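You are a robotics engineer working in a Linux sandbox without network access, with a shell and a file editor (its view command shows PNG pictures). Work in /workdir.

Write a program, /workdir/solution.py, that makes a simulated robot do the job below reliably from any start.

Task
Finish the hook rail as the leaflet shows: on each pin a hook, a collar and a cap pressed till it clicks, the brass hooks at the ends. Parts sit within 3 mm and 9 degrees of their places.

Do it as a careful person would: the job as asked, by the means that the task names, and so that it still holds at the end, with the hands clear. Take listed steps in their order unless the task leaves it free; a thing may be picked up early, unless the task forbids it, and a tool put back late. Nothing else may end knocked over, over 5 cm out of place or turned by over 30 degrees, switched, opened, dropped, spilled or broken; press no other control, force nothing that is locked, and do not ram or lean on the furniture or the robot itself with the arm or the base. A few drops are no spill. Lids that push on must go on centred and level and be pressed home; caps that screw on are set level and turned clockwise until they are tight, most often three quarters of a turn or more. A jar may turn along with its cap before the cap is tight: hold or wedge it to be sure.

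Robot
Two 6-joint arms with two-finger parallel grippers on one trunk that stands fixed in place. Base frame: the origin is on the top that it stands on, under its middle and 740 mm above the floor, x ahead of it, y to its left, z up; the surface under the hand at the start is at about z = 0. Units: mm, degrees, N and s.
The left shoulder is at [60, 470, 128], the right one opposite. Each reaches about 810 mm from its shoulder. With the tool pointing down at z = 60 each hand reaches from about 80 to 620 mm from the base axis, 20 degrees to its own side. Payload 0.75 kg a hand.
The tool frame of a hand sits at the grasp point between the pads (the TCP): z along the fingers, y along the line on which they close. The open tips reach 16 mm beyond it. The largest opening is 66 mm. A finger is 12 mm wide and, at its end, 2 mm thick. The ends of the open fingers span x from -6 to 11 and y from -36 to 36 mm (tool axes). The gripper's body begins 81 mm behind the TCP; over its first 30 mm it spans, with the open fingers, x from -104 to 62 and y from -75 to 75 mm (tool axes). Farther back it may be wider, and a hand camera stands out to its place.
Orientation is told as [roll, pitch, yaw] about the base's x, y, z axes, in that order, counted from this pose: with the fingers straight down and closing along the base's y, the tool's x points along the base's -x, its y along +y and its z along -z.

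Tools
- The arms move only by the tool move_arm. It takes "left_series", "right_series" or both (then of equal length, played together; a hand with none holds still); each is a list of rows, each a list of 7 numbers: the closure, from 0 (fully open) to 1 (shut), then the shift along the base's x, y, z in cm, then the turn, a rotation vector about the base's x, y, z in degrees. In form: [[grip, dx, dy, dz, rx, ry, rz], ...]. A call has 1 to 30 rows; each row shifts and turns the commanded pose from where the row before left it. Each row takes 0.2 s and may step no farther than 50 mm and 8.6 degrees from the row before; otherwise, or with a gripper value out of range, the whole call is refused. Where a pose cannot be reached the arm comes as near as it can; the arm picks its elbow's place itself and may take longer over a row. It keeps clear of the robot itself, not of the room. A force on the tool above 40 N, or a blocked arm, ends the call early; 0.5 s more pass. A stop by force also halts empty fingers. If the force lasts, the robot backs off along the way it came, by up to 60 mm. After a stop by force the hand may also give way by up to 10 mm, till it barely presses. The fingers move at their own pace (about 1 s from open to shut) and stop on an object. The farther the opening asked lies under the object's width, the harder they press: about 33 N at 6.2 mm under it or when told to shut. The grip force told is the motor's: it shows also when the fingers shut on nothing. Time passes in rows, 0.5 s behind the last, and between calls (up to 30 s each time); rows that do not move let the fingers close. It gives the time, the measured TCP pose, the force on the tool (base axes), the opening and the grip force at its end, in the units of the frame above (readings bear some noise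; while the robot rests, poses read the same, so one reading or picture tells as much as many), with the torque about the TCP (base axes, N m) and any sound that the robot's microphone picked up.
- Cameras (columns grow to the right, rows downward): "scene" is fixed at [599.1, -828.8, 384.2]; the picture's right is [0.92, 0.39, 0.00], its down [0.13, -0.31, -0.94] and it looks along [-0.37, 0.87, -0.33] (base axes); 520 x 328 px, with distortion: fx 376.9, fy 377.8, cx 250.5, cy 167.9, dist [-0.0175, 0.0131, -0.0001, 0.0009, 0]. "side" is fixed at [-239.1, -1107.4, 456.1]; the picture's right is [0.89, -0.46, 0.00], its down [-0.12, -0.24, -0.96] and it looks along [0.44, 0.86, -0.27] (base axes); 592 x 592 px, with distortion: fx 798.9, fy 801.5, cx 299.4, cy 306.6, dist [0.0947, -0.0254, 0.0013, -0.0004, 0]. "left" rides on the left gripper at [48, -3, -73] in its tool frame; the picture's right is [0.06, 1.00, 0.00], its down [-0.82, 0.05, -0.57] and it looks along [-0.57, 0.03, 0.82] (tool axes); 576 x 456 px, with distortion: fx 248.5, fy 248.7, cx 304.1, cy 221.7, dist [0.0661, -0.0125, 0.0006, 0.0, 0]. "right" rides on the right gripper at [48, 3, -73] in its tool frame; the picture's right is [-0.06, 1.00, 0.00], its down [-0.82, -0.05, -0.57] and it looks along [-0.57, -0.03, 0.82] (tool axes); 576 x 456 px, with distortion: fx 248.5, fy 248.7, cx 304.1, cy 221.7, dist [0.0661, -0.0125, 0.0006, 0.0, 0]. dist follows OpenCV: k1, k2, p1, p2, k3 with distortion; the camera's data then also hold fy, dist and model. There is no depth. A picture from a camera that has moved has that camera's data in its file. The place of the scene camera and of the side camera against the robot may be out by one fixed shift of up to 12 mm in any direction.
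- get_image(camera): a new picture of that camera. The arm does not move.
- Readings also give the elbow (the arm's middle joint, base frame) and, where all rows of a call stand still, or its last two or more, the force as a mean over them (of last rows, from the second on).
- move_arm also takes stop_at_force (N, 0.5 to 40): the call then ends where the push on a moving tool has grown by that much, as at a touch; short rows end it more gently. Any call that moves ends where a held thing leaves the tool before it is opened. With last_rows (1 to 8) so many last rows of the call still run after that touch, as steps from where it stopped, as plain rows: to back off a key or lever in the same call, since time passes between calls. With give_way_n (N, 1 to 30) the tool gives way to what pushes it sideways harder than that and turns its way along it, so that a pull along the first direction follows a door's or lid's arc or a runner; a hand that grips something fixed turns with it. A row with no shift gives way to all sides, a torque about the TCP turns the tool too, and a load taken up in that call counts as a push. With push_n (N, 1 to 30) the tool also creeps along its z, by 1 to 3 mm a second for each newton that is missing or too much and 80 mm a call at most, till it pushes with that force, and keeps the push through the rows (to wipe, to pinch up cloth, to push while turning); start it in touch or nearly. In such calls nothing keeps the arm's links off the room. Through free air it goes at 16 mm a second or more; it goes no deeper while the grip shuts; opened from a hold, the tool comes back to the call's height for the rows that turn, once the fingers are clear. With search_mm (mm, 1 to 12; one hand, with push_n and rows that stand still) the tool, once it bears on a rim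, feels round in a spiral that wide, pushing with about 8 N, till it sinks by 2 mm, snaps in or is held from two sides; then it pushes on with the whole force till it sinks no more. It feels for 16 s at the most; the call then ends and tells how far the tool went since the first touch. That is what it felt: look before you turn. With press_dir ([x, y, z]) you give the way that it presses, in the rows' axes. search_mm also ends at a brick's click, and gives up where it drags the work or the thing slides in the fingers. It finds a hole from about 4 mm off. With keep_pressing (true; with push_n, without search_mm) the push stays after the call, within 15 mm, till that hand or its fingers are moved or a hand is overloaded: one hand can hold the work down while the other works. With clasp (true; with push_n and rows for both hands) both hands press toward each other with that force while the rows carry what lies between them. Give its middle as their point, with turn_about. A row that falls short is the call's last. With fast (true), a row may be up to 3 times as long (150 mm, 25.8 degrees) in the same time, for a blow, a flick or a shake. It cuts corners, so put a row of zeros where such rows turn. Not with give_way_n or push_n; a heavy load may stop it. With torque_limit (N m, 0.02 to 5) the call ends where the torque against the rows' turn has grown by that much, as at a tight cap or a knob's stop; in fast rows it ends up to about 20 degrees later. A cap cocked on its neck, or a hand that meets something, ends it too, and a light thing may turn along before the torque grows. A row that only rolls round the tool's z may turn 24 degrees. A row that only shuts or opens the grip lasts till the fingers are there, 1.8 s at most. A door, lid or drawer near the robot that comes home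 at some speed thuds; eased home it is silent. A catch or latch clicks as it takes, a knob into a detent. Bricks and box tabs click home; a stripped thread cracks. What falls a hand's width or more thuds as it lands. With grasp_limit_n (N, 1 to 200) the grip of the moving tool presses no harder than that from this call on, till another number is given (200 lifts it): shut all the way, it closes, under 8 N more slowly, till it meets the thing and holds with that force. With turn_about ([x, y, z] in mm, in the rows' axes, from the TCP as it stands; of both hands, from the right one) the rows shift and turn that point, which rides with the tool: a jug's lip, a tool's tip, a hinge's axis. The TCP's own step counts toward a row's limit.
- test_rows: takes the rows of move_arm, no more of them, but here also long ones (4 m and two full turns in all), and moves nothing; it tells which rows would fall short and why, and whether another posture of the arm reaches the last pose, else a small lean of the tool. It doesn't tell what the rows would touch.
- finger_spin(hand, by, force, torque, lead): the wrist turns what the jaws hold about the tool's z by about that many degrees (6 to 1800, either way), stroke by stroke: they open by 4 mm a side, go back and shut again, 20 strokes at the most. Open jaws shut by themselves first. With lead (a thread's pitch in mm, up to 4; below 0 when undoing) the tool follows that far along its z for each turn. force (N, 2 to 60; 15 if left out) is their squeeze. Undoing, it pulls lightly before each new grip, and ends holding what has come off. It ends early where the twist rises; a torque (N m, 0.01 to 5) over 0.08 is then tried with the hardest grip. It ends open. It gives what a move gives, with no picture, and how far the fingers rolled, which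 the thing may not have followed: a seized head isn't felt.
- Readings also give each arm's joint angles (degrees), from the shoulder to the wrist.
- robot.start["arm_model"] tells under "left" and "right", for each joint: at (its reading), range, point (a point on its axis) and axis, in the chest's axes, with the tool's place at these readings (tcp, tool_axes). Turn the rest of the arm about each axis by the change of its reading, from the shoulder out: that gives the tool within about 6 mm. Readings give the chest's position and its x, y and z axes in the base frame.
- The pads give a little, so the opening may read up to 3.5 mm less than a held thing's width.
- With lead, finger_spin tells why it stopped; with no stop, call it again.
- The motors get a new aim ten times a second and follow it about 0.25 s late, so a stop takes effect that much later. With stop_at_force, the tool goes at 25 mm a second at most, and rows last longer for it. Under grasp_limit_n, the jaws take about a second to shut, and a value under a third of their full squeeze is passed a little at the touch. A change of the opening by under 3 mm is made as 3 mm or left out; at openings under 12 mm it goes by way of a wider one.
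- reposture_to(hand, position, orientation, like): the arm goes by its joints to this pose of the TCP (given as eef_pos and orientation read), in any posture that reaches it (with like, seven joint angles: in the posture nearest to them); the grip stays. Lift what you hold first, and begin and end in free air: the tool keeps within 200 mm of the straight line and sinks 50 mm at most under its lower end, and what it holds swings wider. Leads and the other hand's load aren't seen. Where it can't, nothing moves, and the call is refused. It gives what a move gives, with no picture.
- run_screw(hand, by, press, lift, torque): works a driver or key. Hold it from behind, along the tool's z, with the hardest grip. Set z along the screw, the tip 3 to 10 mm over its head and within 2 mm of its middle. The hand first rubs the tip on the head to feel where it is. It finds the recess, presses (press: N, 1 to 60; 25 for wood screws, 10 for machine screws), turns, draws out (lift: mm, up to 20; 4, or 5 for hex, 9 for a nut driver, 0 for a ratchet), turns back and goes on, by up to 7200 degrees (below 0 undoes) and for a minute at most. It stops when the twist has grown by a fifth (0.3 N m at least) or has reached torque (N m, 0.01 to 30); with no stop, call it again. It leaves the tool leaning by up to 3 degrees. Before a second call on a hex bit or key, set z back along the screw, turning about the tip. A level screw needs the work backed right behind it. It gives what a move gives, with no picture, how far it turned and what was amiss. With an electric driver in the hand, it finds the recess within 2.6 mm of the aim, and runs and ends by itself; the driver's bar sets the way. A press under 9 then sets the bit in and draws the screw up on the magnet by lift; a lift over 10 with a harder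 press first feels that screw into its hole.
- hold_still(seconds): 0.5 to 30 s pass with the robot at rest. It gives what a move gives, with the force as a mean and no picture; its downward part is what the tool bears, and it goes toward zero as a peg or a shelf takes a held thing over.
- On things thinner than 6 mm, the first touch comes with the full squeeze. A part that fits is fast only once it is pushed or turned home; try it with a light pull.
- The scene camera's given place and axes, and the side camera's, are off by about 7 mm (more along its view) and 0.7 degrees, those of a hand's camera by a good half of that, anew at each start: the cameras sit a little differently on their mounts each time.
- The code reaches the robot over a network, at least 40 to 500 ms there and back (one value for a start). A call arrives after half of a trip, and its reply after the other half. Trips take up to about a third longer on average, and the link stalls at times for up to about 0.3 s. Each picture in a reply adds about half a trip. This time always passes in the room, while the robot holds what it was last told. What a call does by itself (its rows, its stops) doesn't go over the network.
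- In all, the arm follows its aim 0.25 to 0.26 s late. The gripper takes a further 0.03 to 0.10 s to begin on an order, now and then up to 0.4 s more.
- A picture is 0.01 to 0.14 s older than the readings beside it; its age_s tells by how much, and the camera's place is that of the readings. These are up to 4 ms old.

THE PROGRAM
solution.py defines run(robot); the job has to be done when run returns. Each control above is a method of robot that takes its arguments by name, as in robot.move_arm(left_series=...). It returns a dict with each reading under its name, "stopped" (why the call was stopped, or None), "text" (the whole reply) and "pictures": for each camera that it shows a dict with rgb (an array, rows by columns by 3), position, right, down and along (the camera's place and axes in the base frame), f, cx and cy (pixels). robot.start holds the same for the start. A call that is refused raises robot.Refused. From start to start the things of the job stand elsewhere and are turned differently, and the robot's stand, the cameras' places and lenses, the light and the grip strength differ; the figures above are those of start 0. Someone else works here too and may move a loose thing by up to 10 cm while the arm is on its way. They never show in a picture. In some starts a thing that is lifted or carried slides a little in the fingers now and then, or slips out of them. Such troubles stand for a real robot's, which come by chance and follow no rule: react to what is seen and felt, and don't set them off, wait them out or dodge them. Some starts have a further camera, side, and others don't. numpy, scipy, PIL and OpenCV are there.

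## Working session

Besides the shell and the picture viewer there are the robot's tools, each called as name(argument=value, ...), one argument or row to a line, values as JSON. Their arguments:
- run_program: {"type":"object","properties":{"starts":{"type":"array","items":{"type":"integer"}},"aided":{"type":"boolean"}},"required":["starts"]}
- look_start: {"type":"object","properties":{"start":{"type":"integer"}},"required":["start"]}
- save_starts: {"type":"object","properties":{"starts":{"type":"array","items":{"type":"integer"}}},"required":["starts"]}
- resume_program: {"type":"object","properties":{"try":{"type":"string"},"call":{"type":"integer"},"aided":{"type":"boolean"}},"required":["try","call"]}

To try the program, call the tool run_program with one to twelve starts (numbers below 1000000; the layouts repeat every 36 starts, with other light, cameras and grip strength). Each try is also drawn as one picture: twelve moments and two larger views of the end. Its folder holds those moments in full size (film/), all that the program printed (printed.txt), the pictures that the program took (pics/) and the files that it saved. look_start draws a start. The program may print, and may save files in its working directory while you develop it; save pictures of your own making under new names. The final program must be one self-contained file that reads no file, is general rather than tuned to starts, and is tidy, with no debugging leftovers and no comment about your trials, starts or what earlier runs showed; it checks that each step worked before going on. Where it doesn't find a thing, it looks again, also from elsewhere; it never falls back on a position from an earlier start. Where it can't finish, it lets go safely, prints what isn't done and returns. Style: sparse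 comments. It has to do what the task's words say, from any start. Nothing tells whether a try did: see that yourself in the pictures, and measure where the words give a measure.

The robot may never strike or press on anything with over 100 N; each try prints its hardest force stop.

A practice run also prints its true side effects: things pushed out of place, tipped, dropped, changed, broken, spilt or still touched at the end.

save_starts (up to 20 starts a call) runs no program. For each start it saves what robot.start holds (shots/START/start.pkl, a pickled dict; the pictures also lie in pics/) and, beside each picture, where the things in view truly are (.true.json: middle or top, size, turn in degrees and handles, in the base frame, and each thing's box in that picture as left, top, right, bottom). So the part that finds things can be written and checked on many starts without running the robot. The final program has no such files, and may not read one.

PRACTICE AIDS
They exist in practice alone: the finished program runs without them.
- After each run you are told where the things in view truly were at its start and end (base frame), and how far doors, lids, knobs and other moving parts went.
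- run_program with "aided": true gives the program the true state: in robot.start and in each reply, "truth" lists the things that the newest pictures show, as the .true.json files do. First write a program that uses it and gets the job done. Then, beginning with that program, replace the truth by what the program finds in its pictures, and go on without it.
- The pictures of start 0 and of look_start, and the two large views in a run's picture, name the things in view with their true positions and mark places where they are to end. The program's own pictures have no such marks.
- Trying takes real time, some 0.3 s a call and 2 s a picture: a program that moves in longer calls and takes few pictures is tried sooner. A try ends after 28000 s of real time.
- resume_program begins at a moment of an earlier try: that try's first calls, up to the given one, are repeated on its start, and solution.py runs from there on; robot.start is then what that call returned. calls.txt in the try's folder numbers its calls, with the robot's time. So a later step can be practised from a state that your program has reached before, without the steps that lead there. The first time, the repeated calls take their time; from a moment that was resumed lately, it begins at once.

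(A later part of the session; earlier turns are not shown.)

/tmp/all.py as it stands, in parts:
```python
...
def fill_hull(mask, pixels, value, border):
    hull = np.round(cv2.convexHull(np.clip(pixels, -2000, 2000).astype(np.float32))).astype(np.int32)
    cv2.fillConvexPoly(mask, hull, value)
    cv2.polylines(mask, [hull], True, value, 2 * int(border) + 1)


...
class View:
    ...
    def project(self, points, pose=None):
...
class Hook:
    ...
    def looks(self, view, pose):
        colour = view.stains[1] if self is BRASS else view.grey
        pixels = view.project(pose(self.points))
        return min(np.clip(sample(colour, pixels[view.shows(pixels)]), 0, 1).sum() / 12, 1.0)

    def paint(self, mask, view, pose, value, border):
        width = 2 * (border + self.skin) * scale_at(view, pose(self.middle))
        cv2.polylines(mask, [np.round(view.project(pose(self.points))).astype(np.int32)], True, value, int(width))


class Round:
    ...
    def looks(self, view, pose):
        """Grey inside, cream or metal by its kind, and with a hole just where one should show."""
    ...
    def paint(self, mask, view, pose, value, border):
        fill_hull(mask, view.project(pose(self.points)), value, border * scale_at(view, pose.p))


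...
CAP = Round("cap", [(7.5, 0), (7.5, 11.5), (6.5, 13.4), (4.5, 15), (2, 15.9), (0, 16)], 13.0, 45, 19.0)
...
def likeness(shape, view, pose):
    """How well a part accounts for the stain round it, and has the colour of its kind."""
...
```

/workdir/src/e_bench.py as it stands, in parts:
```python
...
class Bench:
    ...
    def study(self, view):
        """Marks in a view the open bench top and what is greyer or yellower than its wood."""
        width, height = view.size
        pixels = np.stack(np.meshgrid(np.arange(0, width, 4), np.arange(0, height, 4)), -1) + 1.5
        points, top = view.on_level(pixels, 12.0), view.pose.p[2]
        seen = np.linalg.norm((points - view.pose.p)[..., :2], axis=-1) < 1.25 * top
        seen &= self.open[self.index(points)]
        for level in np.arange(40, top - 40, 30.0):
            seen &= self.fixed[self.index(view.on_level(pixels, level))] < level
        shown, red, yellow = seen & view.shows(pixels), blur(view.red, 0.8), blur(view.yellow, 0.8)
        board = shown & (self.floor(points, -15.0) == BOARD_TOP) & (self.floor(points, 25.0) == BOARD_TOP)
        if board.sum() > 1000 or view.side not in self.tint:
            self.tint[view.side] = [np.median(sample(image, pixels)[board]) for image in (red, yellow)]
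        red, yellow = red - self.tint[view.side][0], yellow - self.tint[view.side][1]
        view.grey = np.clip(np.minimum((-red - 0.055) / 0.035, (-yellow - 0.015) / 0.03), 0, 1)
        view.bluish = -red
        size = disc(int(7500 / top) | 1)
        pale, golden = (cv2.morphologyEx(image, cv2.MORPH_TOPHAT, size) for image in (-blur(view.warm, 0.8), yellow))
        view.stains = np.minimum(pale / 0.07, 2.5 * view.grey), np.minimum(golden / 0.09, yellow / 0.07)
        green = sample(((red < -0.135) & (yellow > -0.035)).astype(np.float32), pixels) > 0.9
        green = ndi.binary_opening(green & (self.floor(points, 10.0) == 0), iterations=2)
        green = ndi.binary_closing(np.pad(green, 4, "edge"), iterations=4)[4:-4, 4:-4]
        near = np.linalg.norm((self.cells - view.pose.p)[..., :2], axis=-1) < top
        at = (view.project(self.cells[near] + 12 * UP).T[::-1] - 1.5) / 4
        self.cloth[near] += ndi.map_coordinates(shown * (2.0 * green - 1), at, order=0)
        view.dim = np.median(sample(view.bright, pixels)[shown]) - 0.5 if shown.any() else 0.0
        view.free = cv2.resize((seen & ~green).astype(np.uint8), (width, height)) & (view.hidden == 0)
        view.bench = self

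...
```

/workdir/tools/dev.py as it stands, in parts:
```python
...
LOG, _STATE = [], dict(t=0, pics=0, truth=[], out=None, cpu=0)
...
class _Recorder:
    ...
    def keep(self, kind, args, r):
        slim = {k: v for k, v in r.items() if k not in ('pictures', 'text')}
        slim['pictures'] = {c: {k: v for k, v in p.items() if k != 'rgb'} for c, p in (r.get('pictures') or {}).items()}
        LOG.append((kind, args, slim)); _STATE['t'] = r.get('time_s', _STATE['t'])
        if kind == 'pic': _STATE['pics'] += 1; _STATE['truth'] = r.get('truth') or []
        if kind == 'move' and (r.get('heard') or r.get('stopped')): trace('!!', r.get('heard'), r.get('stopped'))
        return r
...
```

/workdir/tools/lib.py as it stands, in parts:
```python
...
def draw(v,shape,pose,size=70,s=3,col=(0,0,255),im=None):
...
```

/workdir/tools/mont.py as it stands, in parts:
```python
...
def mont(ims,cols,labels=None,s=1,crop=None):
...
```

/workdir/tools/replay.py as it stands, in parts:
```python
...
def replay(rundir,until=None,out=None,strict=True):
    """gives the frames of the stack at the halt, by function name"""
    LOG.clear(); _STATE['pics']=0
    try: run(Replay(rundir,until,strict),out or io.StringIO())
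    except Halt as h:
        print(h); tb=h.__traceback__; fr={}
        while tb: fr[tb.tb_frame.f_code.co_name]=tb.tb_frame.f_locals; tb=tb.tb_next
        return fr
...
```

```bash
cd /workdir; cat tools/dev.py tools/replay.py tools/lib.py tools/mont.py; cat /tmp/p1.py; cat /tmp/r1.py; ls runs
```

```text
import pickle as _pickle, traceback as _traceback, time as _time
LOG, _STATE = [], dict(t=0, pics=0, truth=[], out=None, cpu=0)
_NAMES = {'tall brass hook': BRASS, 'short steel hook': STEEL, 'metal collar': COLLAR, 'cream dome cap': CAP}
def _num(v): return '[' + ' '.join('%.1f' % x if abs(x) >= 1 or x == 0 else '%.2f' % x for x in np.ravel(v)) + ']'
def _fmt(a):
    if isinstance(a, Part):
        P = a.points; c = (P.min(0) + P.max(0)) / 2
        s = '<%s %.2f %d,%d,%d t%d' % (a.shape.name[:5], a.score, *c, np.degrees(np.arccos(np.clip(a.pose.R[2, 2], -1, 1))))
        T = [t for t in _STATE['truth'] if t['name'] in _NAMES and np.linalg.norm(t['centre'] - c) < 25]
        if T:
            t = min(T, key=lambda t: np.linalg.norm(t['centre'] - c))
            s += ' |%s%d,%d,%d t%d' % ('' if _NAMES[t['name']] is a.shape else 'WRONG ', *(c - t['centre']).round(), t['tilt'])
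        return s + '>'
    if isinstance(a, Grasp): return '<w%.0f o%.0f pt%s lean%.0f c%.1f>' % (a.width, a.opening, _num(a.point), np.degrees(np.arccos(-a.pose.R[2, 2])), a.cost)
    if isinstance(a, (np.ndarray, list, tuple)): return _num(a)
    if isinstance(a, (float, np.floating)): return '%.2f' % a
    return str(a)
def trace(*args):
    _STATE['out'].write('%d c%d p%d ' % (_STATE['t'], len(LOG), _STATE['pics']) + ' '.join(map(_fmt, args)) + '\n'); _STATE['out'].flush()
class _Recorder:
    def __init__(self, robot): self.robot, self.start, self.Refused = robot, robot.start, robot.Refused
    def keep(self, kind, args, r):
        slim = {k: v for k, v in r.items() if k not in ('pictures', 'text')}
        slim['pictures'] = {c: {k: v for k, v in p.items() if k != 'rgb'} for c, p in (r.get('pictures') or {}).items()}
        LOG.append((kind, args, slim)); _STATE['t'] = r.get('time_s', _STATE['t'])
        if kind == 'pic': _STATE['pics'] += 1; _STATE['truth'] = r.get('truth') or []
        if kind == 'move' and (r.get('heard') or r.get('stopped')): trace('!!', r.get('heard'), r.get('stopped'))
        return r
    def move_arm(self, **k): return self.keep('move', k, self.robot.move_arm(**k))
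    def get_image(self, **k): return self.keep('pic', k, self.robot.get_image(**k))
_run = run
def run(robot, out=None):
    _STATE['out'] = out or open('trace.txt', 'w')
    try: _run(_Recorder(robot))
    except Exception:
        if out: raise
        trace(_traceback.format_exc()); print('CRASH', _traceback.format_exc()[-300:])
    finally:
        trace('END cpu', _time.process_time())
        if not out: _pickle.dump(({k: v for k, v in robot.start.items() if k != 'pictures'}, LOG), open('log.pkl', 'wb'))
"""Replays a logged run through the present source; stops where the commands differ or at a given call."""
import sys,glob,pickle,cv2,io
sys.path.insert(0,'/workdir/tools')
import lib
exec(compile(open('/workdir/tools/dev.py').read(),'/workdir/tools/dev.py','exec'),lib.__dict__)
from lib import *
from lib import _STATE,_fmt
class Halt(BaseException): pass
class Replay:
    Refused=type('Refused',(Exception,),{})
    def __init__(s,run,until=None,strict=True):
        s.start,s.log=pickle.load(open(run+'/log.pkl','rb')); s.n=0; s.until=until; s.strict=strict
        s.files=sorted((f for f in glob.glob(run+'/pics/*.png') if '/000_' not in f),key=lambda f:int(f.split('/')[-1].split('_')[0])); s.p=0
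    def next(s,kind,k):
        if s.n==s.until or s.n>=len(s.log): raise Halt('end %d'%s.n)
        kk,args,r=s.log[s.n]
        if kk!=kind or list(args)!=list(k): raise Halt('diverged at %d'%s.n)
        if kind=='move' and s.strict:
            a,b=(np.array(list(x.values())[0]) for x in(args,k))
            if np.abs(a[:,1:4].sum(0)-b[:,1:4].sum(0)).max()>1: raise Halt('diverged at %d'%s.n)
        s.n+=1; return dict(r,text='')
    def move_arm(s,**k): return s.next('move',k)
    def get_image(s,**k):
        r=s.next('pic',k); c=k['camera']
        r['pictures']={c:dict(r['pictures'][c],rgb=cv2.imread(s.files[s.p])[...,::-1].copy())}; s.p+=1; return r
def replay(rundir,until=None,out=None,strict=True):
    """gives the frames of the stack at the halt, by function name"""
    LOG.clear(); _STATE['pics']=0
    try: run(Replay(rundir,until,strict),out or io.StringIO())
    except Halt as h:
        print(h); tb=h.__traceback__; fr={}
        while tb: fr[tb.tb_frame.f_code.co_name]=tb.tb_frame.f_locals; tb=tb.tb_next
        return fr
if __name__=='__main__': replay(sys.argv[1],int(sys.argv[2]) if len(sys.argv)>2 else None,sys.stdout)
import sys,glob
sys.path.insert(0,'/workdir/tools')
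_src=''.join(open(f).read() for f in sorted(glob.glob('/workdir/src/*.py')))
exec(compile(_src,'/tmp/all.py','exec')); open('/tmp/all.py','w').write(_src)
from l6 import *
from mont import mont
np.set_printoptions(precision=2,suppress=True,linewidth=200)
def chains(): return {'left':Chain([60,470,128]),'right':Chain([60,-470,128])}
def view_of(d):
    return View(dict(d['pic'],rgb=rgb(d)),d['h'],d['q'],d['r'][d['h']+'_finger_gap'])
SH={'tall brass hook':BRASS,'short steel hook':STEEL,'metal collar':COLLAR,'cream dome cap':CAP}
def draw(v,shape,pose,size=70,s=3,col=(0,0,255),im=None):
    c=v.project(pose(shape.middle)); size=int(size*scale_at(v,pose(shape.middle))); s=300/size
    M=np.array([[s,0,150-s*c[0]],[0,s,150-s*c[1]]])
    im=cv2.warpAffine(v.rgb[...,::-1].copy(),M,(300,300),flags=cv2.INTER_CUBIC)
    im=np.clip(im*(220/max(np.percentile(im,99.5),1)),0,255).astype(np.uint8)
    pts,lines,ev=shape.traces(v,pose,np.array([0.]))
    for u in lines[:,0]: cv2.circle(im,tuple(((u*s+M[:,2])*4).astype(int)),4,col,-1,cv2.LINE_AA,2)
    return im
import cv2, numpy as np, sys
def mont(ims,cols,labels=None,s=1,crop=None):
    out=[]
    for k,im in enumerate(ims):
        if isinstance(im,str):
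            lab=im.split('/')[-1][:-4]; im=cv2.imread(im)
        else: lab=str(k)
        if labels: lab=str(labels[k])
        if crop: im=im[crop[1]:crop[3],crop[0]:crop[2]]
        if s!=1: im=cv2.resize(im,None,fx=s,fy=s,interpolation=cv2.INTER_CUBIC if s>1 else cv2.INTER_AREA)
        im=im.copy()
        cv2.putText(im,lab,(3,14),0,0.5,(0,255,255),1)
        out.append(im)
    h=max(i.shape[0] for i in out); w=max(i.shape[1] for i in out)
    out=[cv2.copyMakeBorder(i,0,h-i.shape[0],0,w-i.shape[1],0) for i in out]
    while len(out)%cols: out.append(np.zeros_like(out[0]))
    return np.vstack([np.hstack(out[k:k+cols]) for k in range(0,len(out),cols)])
import sys; sys.path.insert(0,'/workdir/tools')
from lib import *
from fake import Fake
import time, json
def trace(*a): pass
def parts_of(T,bench):
    out=[]
    for t in T:
        if t['name'] not in SH: continue
        sh=SH[t['name']]; c=np.array(t['centre'],float); yaw=np.radians(t['yaw']); tilt=np.radians(t['tilt'])
        if isinstance(sh,Hook):
            if t['tilt']<10: Rs=[about(2,yaw+np.pi/2)]
            elif t['tilt']<50: Rs=[about(2,yaw+np.pi/2)@about(1,-tilt)]
            else: Rs=[about(2,yaw+k*np.pi/2)@about(0,s*tilt) for k in (1,3) for s in(1,-1)]
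        else:
            if t['tilt']<10 or (sh is COLLAR and t['tilt']>170): Rs=[np.eye(3)]
            else: Rs=[about(2,yaw+np.pi/2*k)@about(1,tilt) for k in ((1,3) if sh is CAP else (1,))]
        vs=[]
        for R in Rs:
            P=sh.points@R.T; p=c-(P.min(0)+P.max(0))/2; p[2]=t['foot_top_z'][0]-P[:,2].min()+sh.skin
            vs.append(Part(sh,Pose(p,R)))
        out.append(vs)
    return out
for s in map(int,sys.argv[1:]):
    f=Fake(s); job=Job(f); T=f.start['truth']; r=[t for t in T if 'rail' in t['name']][0]
    job.calibration.x[-3:]=*r['centre'][:2],wrap(2*np.radians(r['yaw']-90))/2 if abs(r['yaw'])>45 and abs(r['yaw'])<135 else wrap(2*np.radians(r['yaw']))/2
    job.bench=Bench(job.calibration.rail(),[a.chain.shoulder for a in job.arms]); V=parts_of(T,job.bench); job.bench.parts=[v[0] for v in V]
    out=[]
    for vs in V:
        for part in vs:
            arm=job.arms[int(part.middle[1]<r['centre'][1])]; room=job.room(vs[0]); t0=time.time()
            if room.plain_grasps(arm,part): continue
            g=room.restaging(arm,part,job.arms[0],lambda:0)
            tag=f"{part.shape.name[:3]}{np.degrees(np.arccos(part.pose.R[2,2])):.0f}@{part.middle[0]:.0f},{part.middle[1]:.0f}"
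            if g is None: out.append(tag+' NONE'); continue
            c,pose=room.release(arm,g,job.arms[0],room.spots(job.arms[0])); w=pose@g.held
            out.append(tag+f" w{g.width:.0f} c{g.cost:.1f} p{np.degrees(np.arccos(-g.pose.R[2,2])):.0f}>{np.degrees(np.arccos(-pose.R[2,2])):.0f} t{np.degrees(np.arccos(np.clip(w.R[2,2],-1,1))):.0f} d{w(part.shape.points)[:,2].min()-part.shape.skin-18:.1f} {time.time()-t0:.0f}s")
    print(s,len(V),' | '.join(out),flush=True)
import sys; sys.path.insert(0,'/workdir/tools')
from replay import *
import replay as R
_note=Bench.note; ims=[]
def note(self,cal,view,ign):
    _note(self,cal,view,ign)
    c=np.array([418,442,36.]); px=view.project(c)
    if view.shows(px[None])[0] and len(ims)<12:
        near=[p for p in self.parts if np.linalg.norm(p.middle-c)<40]
        print(R._STATE['pics'],px.round(),[R._fmt(p) for p in near])
        x,y=px.astype(int); pad=lambda im:cv2.resize(np.pad(im,((60,60),(60,60),(0,0)))[y:y+120,x:x+120],(240,240))
        ims.append(np.vstack([pad(view.rgb[...,::-1].astype(np.uint8)),pad(np.dstack([np.clip(view.stains[0]*120,0,255),view.free*100,view.grey*255]).astype(np.uint8))]))
Bench.note=note
fr=replay('/workdir/runs/011_start0',175)
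cv2.imwrite('/tmp/m.png',mont(ims,6))
003_start0
004_start0
004_start1
004_start13
005_start0
006_start18
006_start19
006_start22
006_start26
006_start3
006_start30
006_start35
006_start5
006_start6
006_start9
007_start0
007_start1
007_start13
008_start0
008_start1
009_start0
009_start1
009_start13
009_start22
010_start0
011_start0
```

```bash
cd /workdir; ls runs/011_start0 | head; wc runs/011_start0/trace.txt; cut -c1-170 runs/011_start0/trace.txt | grep -v '  pin ' | sed -n '1,45p;150,260p'
```

```text
calls.txt
film
film.png
log.pkl
pics
printed.txt
solution.py
trace.txt
  223  2521 13580 runs/011_start0/trace.txt
25 c14 p6 calibrated left 29 [361.0 8.2 -0.00]
48 c25 p11 calibrated right 30 [361.8 8.2 -0.00]
125 c50 p23 survey <brass 0.94 306,287,46 t0 |-3,-3,-1 t0> <brass 0.83 306,356,46 t0 |-3,-3,-1 t0> <steel 0.78 384,341,36 t0 |-1,-4,-1 t0> <steel 0.46 418,442,36 t0 |-2,-
125 c50 p23 ===== brass hook 4
137 c53 p24 inspect left 1 <brass 0.72 306,287,46 t0 |-3,-2,-1 t0>
137 c53 p24 grasp True <w11 o36 pt[3.2 0.0 13.0] lean0 c0.3>
150 c56 p25 hover <brass 0.83 306,287,46 t0 |-3,-2,0 t0> [0.72 0.96] [0.36 0.32 0.34 0.01 -0.00 -0.01]
155 c59 p25 shut [0.31 0.43 -0.27] 9.90 10.70
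160 c62 p26 weigh [0.97] 1.09 [0.44 0.18 -1.1 -0.59 0.87 -0.06]
160 c62 p26 sight 2 [361.7 8.1 -0.10]
164 c64 p26 entered True [-0.53 0.03 17.6]
168 c66 p26 seated True [-0.14 -0.23 1.8]
172 c70 p27 sight 3 [361.7 7.9 0.00]
172 c70 p27 ===== brass hook 0
176 c72 p28 inspect left 1 <brass 0.89 305,357,46 t0 |-4,-3,-1 t0>
176 c72 p28 grasp True <w11 o36 pt[3.2 0.0 13.0] lean0 c0.0>
183 c74 p29 hover <brass 0.94 306,358,46 t1 |-3,-2,0 t0> [0.92 0.98] [0.63 0.68 0.41 -0.00 -0.01 -0.00]
188 c77 p29 shut [-0.15 -0.12 -0.20] 9.90 10.70
195 c80 p30 weigh [0.97] 1.09 [0.63 0.15 -1.1 -0.28 1.3 0.11]
200 c82 p30 put [0.04 -0.54 0.32] <brass 1.00 250,8,47 t1>
221 c89 p31 inspect right 1 <brass 0.84 250,7,46 t0 |-4,-1,0 t0>
221 c89 p31 grasp True <w11 o36 pt[3.2 0.0 13.0] lean0 c0.2>
229 c91 p32 hover <brass 0.90 251,7,46 t0 |-4,0,0 t0> [0.86 0.97] [0.29 0.59 0.51 0.01 -0.01 -0.00]
234 c94 p32 shut [-0.01 -0.14 0.72] 9.90 10.70
240 c97 p33 weigh [0.98] 1.10 [0.80 0.77 -0.43 -0.48 0.32 1.0]
240 c97 p33 sight 2 [361.0 8.4 -0.24]
246 c100 p33 entered True [1.9 0.08 18.0]
250 c102 p33 seated True [2.0 0.67 1.6]
255 c106 p34 sight 3 [360.9 8.7 -0.13]
255 c106 p34 ===== steel hook 3
267 c110 p35 inspect left 1 <steel 0.86 422,282,36 t1 |-2,-2,-1 t0>
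267 c110 p35 grasp True <w11 o36 pt[3.2 0.0 13.0] lean0 c0.1>
276 c112 p36 hover <steel 0.89 422,282,37 t1 |-2,-1,-1 t0> [0.86 0.92] [-0.01 0.11 0.42 -0.00 0.00 -0.00]
282 c115 p36 shut [-0.26 -0.14 0.50] 9.90 10.70
293 c119 p37 weigh [0.94] 1.06 [0.05 -0.13 -0.76 -0.00 0.61 -0.15]
293 c119 p37 sight 3 [360.8 8.5 -0.05]
300 c122 p37 entered True [1.2 -0.66 17.4]
304 c124 p37 seated True [1.6 -1.4 1.6]
309 c128 p38 sight 4 [361.3 7.6 -0.11]
309 c128 p38 ===== steel hook 2
314 c130 p39 inspect left 1 <steel 0.75 381,340,37 t0 |-3,-4,-1 t0>
314 c130 p39 grasp False <w11 o27 pt[3.2 0.0 12.0] lean0 c0.0>
325 c132 p40 hover <steel 0.78 382,341,37 t0 |-2,-3,0 t0> [0.75 0.87] [0.91 0.97 0.63 -0.00 0.00 -0.00]
330 c135 p40 shut [-0.03 0.03 0.81] 9.90 10.70
339 c138 p41 weigh [0.93] 1.05 [0.07 -0.06 -0.25 -0.59 0.15 -0.32]
1038 c464 p127 press 9 -1.20 [-5.5 7.4 -0.70] snap
1043 c468 p128 sight 4 [361.2 8.0 -0.13]
1043 c468 p128 ===== cap 3
1054 c472 p129 inspect right 1 <cap 0.83 327,-280,26 t0 |-4,-1,0 t0>
1054 c472 p129 grasp True <w15 o36 pt[3.2 0.0 13.0] lean0 c0.0>
1061 c474 p130 hover <cap 0.78 327,-281,26 t0 |-3,-1,0 t0> [0.83 0.74] [0.08 -0.12 0.33 0.00 0.00 -0.05]
1066 c477 p130 shut [-0.01 -0.23 -0.63] 13.80 15.00
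1072 c480 p131 weigh [0.61] 0.73 [0.38 -0.02 -0.09 -0.15 0.32 -0.06]
1077 c482 p131 put [-0.29 0.01 0.47] <cap 1.00 251,8,26 t0>
1092 c488 p132 inspect left 1 <cap 0.89 251,9,26 t0 |-3,-1,0 t0>
1092 c488 p132 grasp True <w15 o36 pt[3.2 0.0 13.0] lean0 c0.0>
1097 c490 p133 hover <cap 0.74 251,9,26 t0 |-3,-1,0 t0> [0.90 0.58] [0.07 -0.12 0.25 -0.01 0.00 0.11]
1104 c494 p133 shut [-0.29 0.61 0.89] 14.10 15.00
1113 c498 p134 weigh [0.63] 0.75 [0.61 0.07 0.01 0.49 0.35 -0.08]
1113 c498 p134 sight 2 [361.5 7.8 -0.06]
1121 c501 p134 entered True [0.38 0.21 17.1]
1124 c503 p134 seated True [0.26 -0.13 14.7]
1125 c504 p134 press 9 0.10 [-3.8 4.9 1.2] 
1127 c505 p134 !! snap None
1127 c505 p134 press 13 -1.11 [0.10 1.0 4.0] snap
1132 c509 p135 sight 3 [361.1 8.2 0.04]
1132 c509 p135 ===== cap 4
1143 c513 p136 inspect right 1 <cap 0.86 357,-398,26 t0 |-4,-1,0 t0>
1143 c513 p136 grasp True <w15 o36 pt[3.2 0.0 13.0] lean0 c0.0>
1149 c515 p137 hover <cap 0.83 357,-398,26 t0 |-4,-1,0 t0> [0.87 0.80] [-0.22 -0.00 0.21 0.00 0.00 -0.07]
1154 c518 p137 shut [0.37 -0.39 0.08] 13.80 15.00
1162 c521 p138 weigh [0.69] 0.81 [-0.14 0.06 -0.15 -0.19 0.21 0.03]
1167 c523 p138 put [0.32 -0.43 0.68] <cap 1.00 252,8,26 t0>
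1181 c529 p139 inspect left 1 <cap 0.90 252,8,26 t0 |-4,-1,0 t0>
1181 c529 p139 grasp True <w15 o36 pt[3.2 0.0 13.0] lean0 c0.0>
1187 c531 p140 hover <cap 0.69 252,8,26 t0 |-4,-1,0 t0> [0.90 0.48] [0.14 0.07 0.20 -0.00 0.00 0.12]
1192 c534 p140 shut [-0.21 0.44 -0.63] 13.50 15.00
1202 c538 p141 weigh [0.81] 0.93 [2.0 0.10 0.28 -0.11 0.18 -0.02]
1202 c538 p141 sight 1 [361.0 8.0 0.04]
1206 c540 p141 entered True [-1.0 1.6 18.4]
1209 c542 p141 seated True [0.07 0.70 15.7]
1211 c543 p141 press 9 -0.01 [-2.6 2.5 2.8] 
1213 c544 p141 !! snap None
1213 c544 p141 press 13 -1.00 [-4.3 4.1 0.20] snap
1217 c548 p142 sight 2 [360.5 8.1 0.23]
1225 c550 p142 END cpu 228.71
```

View /workdir/start0/pics/000_scene.png

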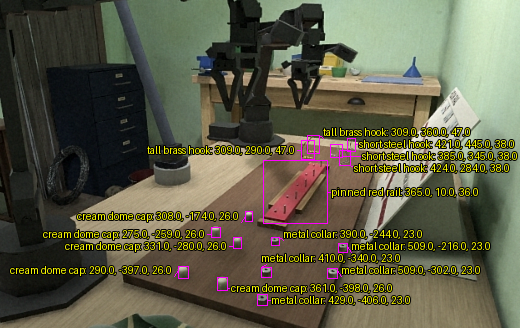

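```bash
cd /workdir; grep -n 'inspect.*cap\|hover <cap\|TROUBLE' runs/011_start0/trace.txt | cut -c1-150; cat > /tmp/r2.py <<'E'
import sys,pickle; sys.path.insert(0,'/workdir/tools')
from replay import *
import replay as R, lib
_id=lib.identify; keep=[]
def ident(cal,bench,views,hint):
    p=_id(cal,bench,views,hint)
    import copy
    keep.append((R._STATE['pics'],copy.deepcopy(cal),list(views),hint.shape.name,hint.pose,p.shape.name,p.pose,p.score,list(R._STATE['truth'])))
    return p
lib.identify=ident
fr=replay('/workdir/runs/011_start0',480)
out=[]
for n,cal,views,hs,hp,ps,pp,sc,T in keep:
    if hs!='cap' and ps!='cap': continue
    v=views[-1]; sh=CAP
    inside=np.zeros(v.light.shape,np.uint8); px=v.project(pp(sh.points)); fill_hull(inside,0.8*px+0.2*px.mean(0),1,0); inside=inside>0
    ring=np.zeros(v.light.shape,np.uint8); sh.paint(ring,v,pp,1,10); sh.paint(ring,v,pp,0,3); ring=ring>v.hidden
    t=v.bench.tint[v.side]
    print(n,ps,'%.2f'%sc,'in',np.round([np.median(v.red[inside])-t[0],np.median(v.yellow[inside])-t[1],np.percentile(v.bright[inside],80)-v.dim-0.5],3),'ring',np.round([np.median(v.red[ring])-t[0],np.median(v.yellow[ring])-t[1],np.median(v.bright[ring])-v.dim-.5],3),'grey %.2f'%v.grey[inside].mean(),'bluish %.3f'%np.percentile(v.bluish[inside],80),'looks %.2f like %.2f'%(sh.looks(v,pp),likeness(sh,v,pp)))
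    out.append(draw(v,sh,pp))
cv2.imwrite('/tmp/m.png',mont(out,5))
E
OMP_NUM_THREADS=1 timeout 550 python /tmp/r2.py
```

```text
137:880 c396 p116 inspect right 1 <cap 0.93 304,-175,26 t0 |-4,-1,0 t0>
139:887 c398 p117 hover <cap 0.82 304,-175,26 t0 |-4,-1,0 t0> [0.94 0.71] [0.12 -0.06 0.36 0.00 0.00 -0.00]
151:927 c421 p120 inspect right 1 <cap 0.28 269,-260,26 t0 |-5,-1,0 t0>
152:934 c423 p121 inspect right 2 <cap 0.44 270,-259,26 t0 |-4,-1,1 t0>
154:954 c425 p122 hover <cap 0.45 270,-260,27 t0 |-4,-1,1 t0> [0.28 0.67 0.44] [-0.29 -0.38 0.59 -0.00 0.00 -0.05]
158:987 c440 p124 inspect left 1 <cap 0.89 252,9,26 t0 |-4,-1,0 t0>
160:992 c442 p125 hover <cap 0.72 252,9,26 t0 |-4,-1,0 t0> [0.88 0.56] [0.10 -0.02 0.21 -0.01 0.00 0.10]
166:1026 c456 p126 TROUBLE the part did not go onto its pin
178:1054 c472 p129 inspect right 1 <cap 0.83 327,-280,26 t0 |-4,-1,0 t0>
180:1061 c474 p130 hover <cap 0.78 327,-281,26 t0 |-3,-1,0 t0> [0.83 0.74] [0.08 -0.12 0.33 0.00 0.00 -0.05]
184:1092 c488 p132 inspect left 1 <cap 0.89 251,9,26 t0 |-3,-1,0 t0>
186:1097 c490 p133 hover <cap 0.74 251,9,26 t0 |-3,-1,0 t0> [0.90 0.58] [0.07 -0.12 0.25 -0.01 0.00 0.11]
202:1143 c513 p136 inspect right 1 <cap 0.86 357,-398,26 t0 |-4,-1,0 t0>
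204:1149 c515 p137 hover <cap 0.83 357,-398,26 t0 |-4,-1,0 t0> [0.87 0.80] [-0.22 -0.00 0.21 0.00 0.00 -0.07]
208:1181 c529 p139 inspect left 1 <cap 0.90 252,8,26 t0 |-4,-1,0 t0>
210:1187 c531 p140 hover <cap 0.69 252,8,26 t0 |-4,-1,0 t0> [0.90 0.48] [0.14 0.07 0.20 -0.00 0.00 0.12]
end 480
116 cap 0.93 in [-0.1  -0.05  0.69] ring [-0.01 -0.03 -0.14] grey 0.95 bluish 0.102 looks 0.99 like 0.99
120 cap 0.28 in [-0.1  -0.03  0.5 ] ring [-0.01 -0.02 -0.18] grey 0.22 bluish 0.104 looks 0.31 like 0.30
121 cap 0.44 in [-0.1  -0.03  0.55] ring [-0.01  0.01 -0.37] grey 0.53 bluish 0.106 looks 0.73 like 0.73
124 cap 0.89 in [-0.1  -0.04  0.51] ring [-0.    0.   -0.35] grey 0.83 bluish 0.104 looks 0.98 like 0.97
129 cap 0.83 in [-0.1  -0.04  0.59] ring [-0.   -0.   -0.15] grey 0.69 bluish 0.111 looks 0.92 like 0.92
```

View /tmp/m.png

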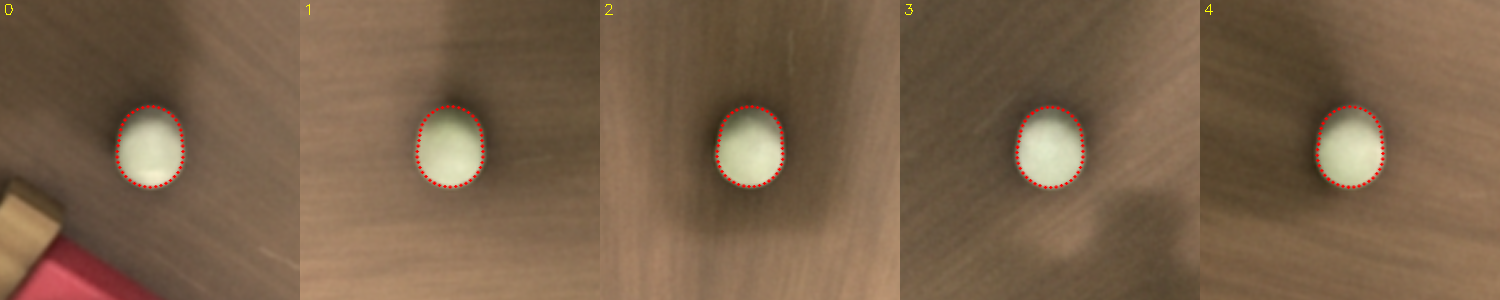

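```bash
cd /workdir; cat /tmp/s1.py; echo ------; cat /tmp/s4.py
```

```text
import sys; sys.path.insert(0,'/workdir/tools')
from lib import *
import time
CAL=pickle.load(open('/tmp/cal.pkl','rb')); rows=[]; ims=[]
def pins(cal):
    class Pin(Round):
        pass
    sh=Round('pin',[(2.5,0),(2.5,21)],0,0); st=Round('stud',[(2.5,0),(2.5,6)],0,0)
    return [Part(s,cal.rail()@Pose([*p[:2],0])) for s,L in((sh,PINS),(st,STUDS)) for p in L]
for s in sys.argv[1:]:
    run=f'runs/006_start{s}'
    log,pics=load('/workdir/'+run); cal=Calibration(chains()); cal.x,cal.P=CAL[run]
    bench=Bench(cal.rail(),[c.shoulder for c in cal.chains.values()])
    rt=np.array([t for d in pics for t in d['truth'] if 'rail' in t['name']][0]['centre']); rt[2]=RAIL_TOP
    t0=time.time(); allT={}; hit={}; fps=[]
    for i,d in enumerate(pics):
        if d['tag']!='survey': continue
        v=view_of(d); cal.place(v); bench.study(v)
        T=[t for t in d['truth'] if t['name'] in SH]
        for t in T: allT[tuple(t['centre'])]=t
        for part in spot_parts(cal,bench,v,pins(cal)):
            m=cal.rail().inv()(part.middle)+rt
            t=min(T,key=lambda t:np.linalg.norm(t['centre']-m)) if T else None; e=np.linalg.norm((t['centre']-m)[:2]) if t else 99
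            tilt=np.degrees(np.arccos(np.clip(part.pose.R[2,2],-1,1)))
            ok=e<15 and SH[t['name']] is part.shape
            dt=min(abs(tilt-t['tilt']),abs(180-tilt-t['tilt']) if part.shape is COLLAR else 999) if ok else 0
            if ok: hit.setdefault(tuple(t['centre']),[]).append(f'{part.score:.2f}'+('t' if dt>20 else '')+('e' if e>6 else ''))
            else: fps.append(f"{i}:{part.shape.name[:3]}{part.score:.2f}"+('@'+t['name'].split()[1][:3] if e<25 else ''))
            if not ok or dt>20: ims.append((draw(v,part.shape,part.pose)[::2,::2],f'{s}/{i} {part.shape.name[:5]} {part.score:.2f}'))
    print(s,round(time.time()-t0),'s',' | '.join(f"{t['name'].split()[1][:3]}{'*' if t['tilt'] not in(0,180) or c[2]<21 else ''} {' '.join(hit.get(c,['MISS',str(c)]))}" for c,t in allT.items()))
    print('   FP',*fps)
if ims: cv2.imwrite('/tmp/m%s.png'%sys.argv[1],mont([a for a,b in ims[:60]],10,[b for a,b in ims]))
------
import sys; sys.path.insert(0,'/workdir/tools')
from lib import *
import time
CAL=pickle.load(open('/tmp/cal.pkl','rb')); ims=[]
def edges(v,bench,im,M):
    pass
for s in sys.argv[1:]:
    run=f'runs/006_start{s}'
    log,pics=load('/workdir/'+run); cal=Calibration(chains()); cal.x,cal.P=CAL[run]
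    bench=Bench(cal.rail(),[c.shoulder for c in cal.chains.values()])
    rt=np.array([t for d in pics for t in d['truth'] if 'rail' in t['name']][0]['centre']); rt[2]=RAIL_TOP
    groups={}
    for i,d in enumerate(pics):
        v=view_of(d); cal.place(v)
        if d['tag']=='survey' and d['h'] not in bench.tint: bench.study(v)
        if d['tag'] in('rail','survey'): continue
        T=[t for t in d['truth'] if t['name']==d['tag']]
        if not T: continue
        tp=cal.tool(d['h'],d['q']).p
        t=min(T,key=lambda t:np.linalg.norm((t['centre']-tp)[:2]))
        if t['tilt']==0 and t['foot_top_z'][0]>10: continue
        if t['tilt']==180 and t['foot_top_z'][0]>10 and 'collar' in t['name']: continue
        bench.study(v); groups.setdefault(tuple(t['centre']),(t,[]))[1].append(v)
    for c,(t,vs) in groups.items():
        t0=time.time(); m=cal.rail()(np.array(c)-rt)+[4,-3,0]
        b=identify(cal,bench,vs,Part(COLLAR,Pose(m-COLLAR.middle)))
        tilt=np.degrees(np.arccos(np.clip(b.pose.R[2,2],-1,1)))
        P=b.points; mid=cal.rail().inv()((P.min(0)+P.max(0))/2)+rt
        print(s,t['name'].split()[1],t['tilt'],t['yaw'],c,'->',b.shape.name,'%.2f'%b.score,int(tilt),(mid-c).round(),len(vs),round(time.time()-t0))
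        for v in vs[-2:]:
            p=rate(cal,b.shape,[v],b.pose,True).pose if v is not vs[-1] else b.pose
            im=draw(v,b.shape,p,size=80)
            cc=v.project(p(b.shape.middle)); sc=300/int(80*scale_at(v,p(b.shape.middle)))
            E=np.r_[[[150,y,18] for y in np.arange(-440,440,4.)],[[x,y,18] for x in np.arange(-170,150,4.) for y in(-440,440)]]
            for u in (v.project(bench.frame(E))-cc)*sc+150:
                if np.abs(u).max()<400: cv2.circle(im,tuple(u.astype(int)),1,(255,0,0),-1)
            ims.append((im,f'{s} {b.shape.name[:5]} {b.score:.2f}'))
cv2.imwrite('/tmp/m%s.png'%sys.argv[1],mont([a for a,b in ims],8,[b for a,b in ims],s=0.62))
```

```bash
cd /workdir; export OMP_NUM_THREADS=1; (python /tmp/s1.py 18 19 22 26 3 > /tmp/o1a.txt &  python /tmp/s1.py 30 35 5 6 9 > /tmp/o1b.txt; wait); grep FP /tmp/o1a.txt /tmp/o1b.txt | cut -c1-260; grep -c MISS /tmp/o1a.txt /tmp/o1b.txt
sed -i 's|(-yellow - 0.015) / 0.03), 0, 1)|-yellow / 0.03), 0, 1)|' src/e_bench.py; grep -n 'view.grey =' src/e_bench.py
(python /tmp/s1.py 18 19 22 26 3 > /tmp/o2a.txt &  python /tmp/s1.py 30 35 5 6 9 > /tmp/o2b.txt; wait); grep FP /tmp/o2a.txt /tmp/o2b.txt | cut -c1-260;  grep -c MISS /tmp/o2a.txt /tmp/o2b.txt
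```

```text
/tmp/o1a.txt:   FP 7:col0.29@ste 8:cap0.43@ste 8:col0.33@ste 12:cap0.31@ste 27:cap0.30
/tmp/o1a.txt:   FP 7:cap0.35 10:cap0.33 25:col0.28 27:cap0.51@col
/tmp/o1a.txt:   FP 8:col0.42@ste 29:cap0.65@col 30:cap0.25@col
/tmp/o1a.txt:   FP 7:col0.22@ste 8:col0.36 9:col0.35@ste 10:cap0.30 10:cap0.21 30:cap0.74@col
/tmp/o1a.txt:   FP 7:col0.34@ste 7:cap0.30 8:col0.27@ste 9:col0.30@ste 10:cap0.26 27:col0.28 27:cap0.46 28:ste0.23
/tmp/o1b.txt:   FP 7:col0.30@ste 10:col0.30@ste 11:col0.30@ste 28:col0.93@col 28:bra0.22@dom
/tmp/o1b.txt:   FP 7:col0.28@ste 7:col0.39@ste 7:col0.24@ste 8:col0.45@ste 8:cap0.30@ste 9:bra0.49@bra 26:cap0.33 27:col0.92@col 28:col0.25 31:cap0.20
/tmp/o1b.txt:   FP 7:cap0.33 8:col0.30 9:col0.48@ste 10:ste0.22 27:col0.27
/tmp/o1b.txt:   FP 7:cap0.25 10:col0.27@ste 10:ste0.21@ste 27:bra0.18 28:col0.26 28:col0.23 30:cap0.27@col
/tmp/o1b.txt:   FP
/tmp/o1a.txt:1
/tmp/o1b.txt:0
83:        view.grey = np.clip(np.minimum((-red - 0.055) / 0.035, -yellow / 0.03), 0, 1)
/tmp/o2a.txt:   FP 7:col0.29@ste 8:cap0.41@ste 8:col0.33@ste 12:cap0.31@ste 27:cap0.30 28:col0.23
/tmp/o2a.txt:   FP 7:cap0.35 10:cap0.33 25:col0.45 26:col0.30 27:cap0.51@col
/tmp/o2a.txt:   FP 8:col0.44@ste 29:cap0.65@col 30:cap0.25@col
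/tmp/o2a.txt:   FP 7:col0.22@ste 8:col0.31 9:col0.35@ste 10:cap0.29 10:cap0.21 28:col0.29 28:col0.31 30:cap0.74@col
/tmp/o2a.txt:   FP 7:col0.33@ste 7:cap0.29 8:col0.26@ste 9:col0.30@ste 10:cap0.26 27:col0.46 27:cap0.45 28:ste0.22
/tmp/o2b.txt:   FP 7:col0.30@ste 10:col0.29@ste 10:cap0.21@ste 11:col0.30@ste 28:col0.93@col 28:bra0.22@dom
/tmp/o2b.txt:   FP 7:col0.28@ste 7:col0.39@ste 7:col0.24@ste 8:col0.45@ste 8:cap0.30@ste 9:bra0.49@bra 26:cap0.33 27:col0.93@col 28:cap0.22 30:col0.26 31:cap0.20
/tmp/o2b.txt:   FP 7:cap0.35 8:col0.30 9:col0.48@ste 10:ste0.22
/tmp/o2b.txt:   FP 7:cap0.25 10:col0.26@ste 10:ste0.21@ste 11:ste0.24@ste 27:bra0.18 28:col0.27 28:col0.23 30:cap0.35@col 30:col0.29
/tmp/o2b.txt:   FP
/tmp/o2a.txt:1
/tmp/o2b.txt:0
```

```bash
cd /workdir; sed -n '158,177p' runs/011_start0/trace.txt | cut -c1-150; grep -n weigh runs/011_start0/trace.txt | cut -c1-40 | tr '\n' ';'; ls runs/011_start0/pics | head -5; python - <<'E'
import sys,glob; sys.path.insert(0,'tools')
from mont import *
F=sorted((f for f in glob.glob('runs/011_start0/pics/*.png') if '/000_' not in f),key=lambda f:int(f.split('/')[-1].split('_')[0]))
cv2.imwrite('/tmp/m.png',mont([F[k-1] for k in (37,38,126,127,141,142)],3,s=0.9))
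E
```

```text
987 c440 p124 inspect left 1 <cap 0.89 252,9,26 t0 |-4,-1,0 t0>
987 c440 p124 grasp True <w15 o36 pt[3.2 0.0 13.0] lean0 c0.0>
992 c442 p125 hover <cap 0.72 252,9,26 t0 |-4,-1,0 t0> [0.88 0.56] [0.10 -0.02 0.21 -0.01 0.00 0.10]
999 c446 p125 shut [0.25 -0.53 -0.77] 13.50 15.00
1008 c450 p126 weigh [0.73] 0.85 [0.12 -0.15 -0.08 -0.25 0.31 0.12]
1008 c450 p126   pin 3 collar 0.86 [-0.74 -0.52 0.05 0.34 0.40 -0.30]
1008 c450 p126 sight 3 [361.1 7.6 -0.10]
1026 c456 p126 entered False [2.7 1.2 21.2]
1026 c456 p126 TROUBLE the part did not go onto its pin
1030 c459 p127 weigh [0.72] 0.84 [0.07 0.06 -0.03 -1.2 0.29 0.10]
1030 c459 p127   pin 3 collar 0.84 [-1.1 1.1 0.15 0.30 0.28 -0.22]
1030 c459 p127 sight 3 [360.3 8.6 -0.18]
1034 c461 p127 entered True [-0.28 1.0 17.6]
1037 c463 p127 seated True [1.6 -1.1 14.3]
1038 c464 p127 !! snap None
1038 c464 p127 press 9 -1.20 [-5.5 7.4 -0.70] snap
1043 c468 p128   pin 2 cap 0.82 [0.61 -0.63 0.10 -0.02 0.06 0.77]
1043 c468 p128   pin 3 collar 0.88 [0.26 -0.28 0.02 0.23 0.32 -0.54]
1043 c468 p128 sight 4 [361.2 8.0 -0.13]
1043 c468 p128 ===== cap 3
9:160 c62 p26 weigh [0.97] 1.09 [0.44 0.;20:195 c80 p30 weigh [0.97] 1.09 [0.63 0;26:240 c97 p33 weigh [0.98] 1.10 [0.80 0;37:293 c119 p37 weigh [0.94] 1.06 [0.05 ;50:339 c138 p41 weigh [0.93] 1.05 [0.07 ;56:367 c153 p44 weigh [0.90] 1.02 [0.01 ;70:593 c265 p93 weigh [0.96] 1.08 [0.07 ;82:630 c284 p97 weigh [0.97] 1.09 [0.60 ;88:677 c302 p100 weigh [0.93] 1.05 [0.14;101:725 c325 p104 weigh [0.93] 1.05 [0.1;107:767 c343 p107 weigh [0.91] 1.03 [0.3;122:811 c364 p111 weigh [0.94] 1.06 [0.2;128:853 c383 p114 weigh [0.97] 1.09 [-0.;141:910 c410 p118 weigh [0.62] 0.74 [0.7;156:966 c431 p123 weigh [0.67] 0.79 [0.1;162:1008 c450 p126 weigh [0.73] 0.85 [0.;167:1030 c459 p127 weigh [0.72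] 0.84 [0.;182:1072 c480 p131 weigh [0.61] 0.73 [0.;188:1113 c498 p134 weigh [0.63] 0.75 [0.;206:1162 c521 p138 weigh [0.69] 0.81 [-0;212:1202 c538 p141 weigh [0.81] 0.93 [2.;000_left.json
000_left.png
000_right.json
000_right.png
000_scene.json
```

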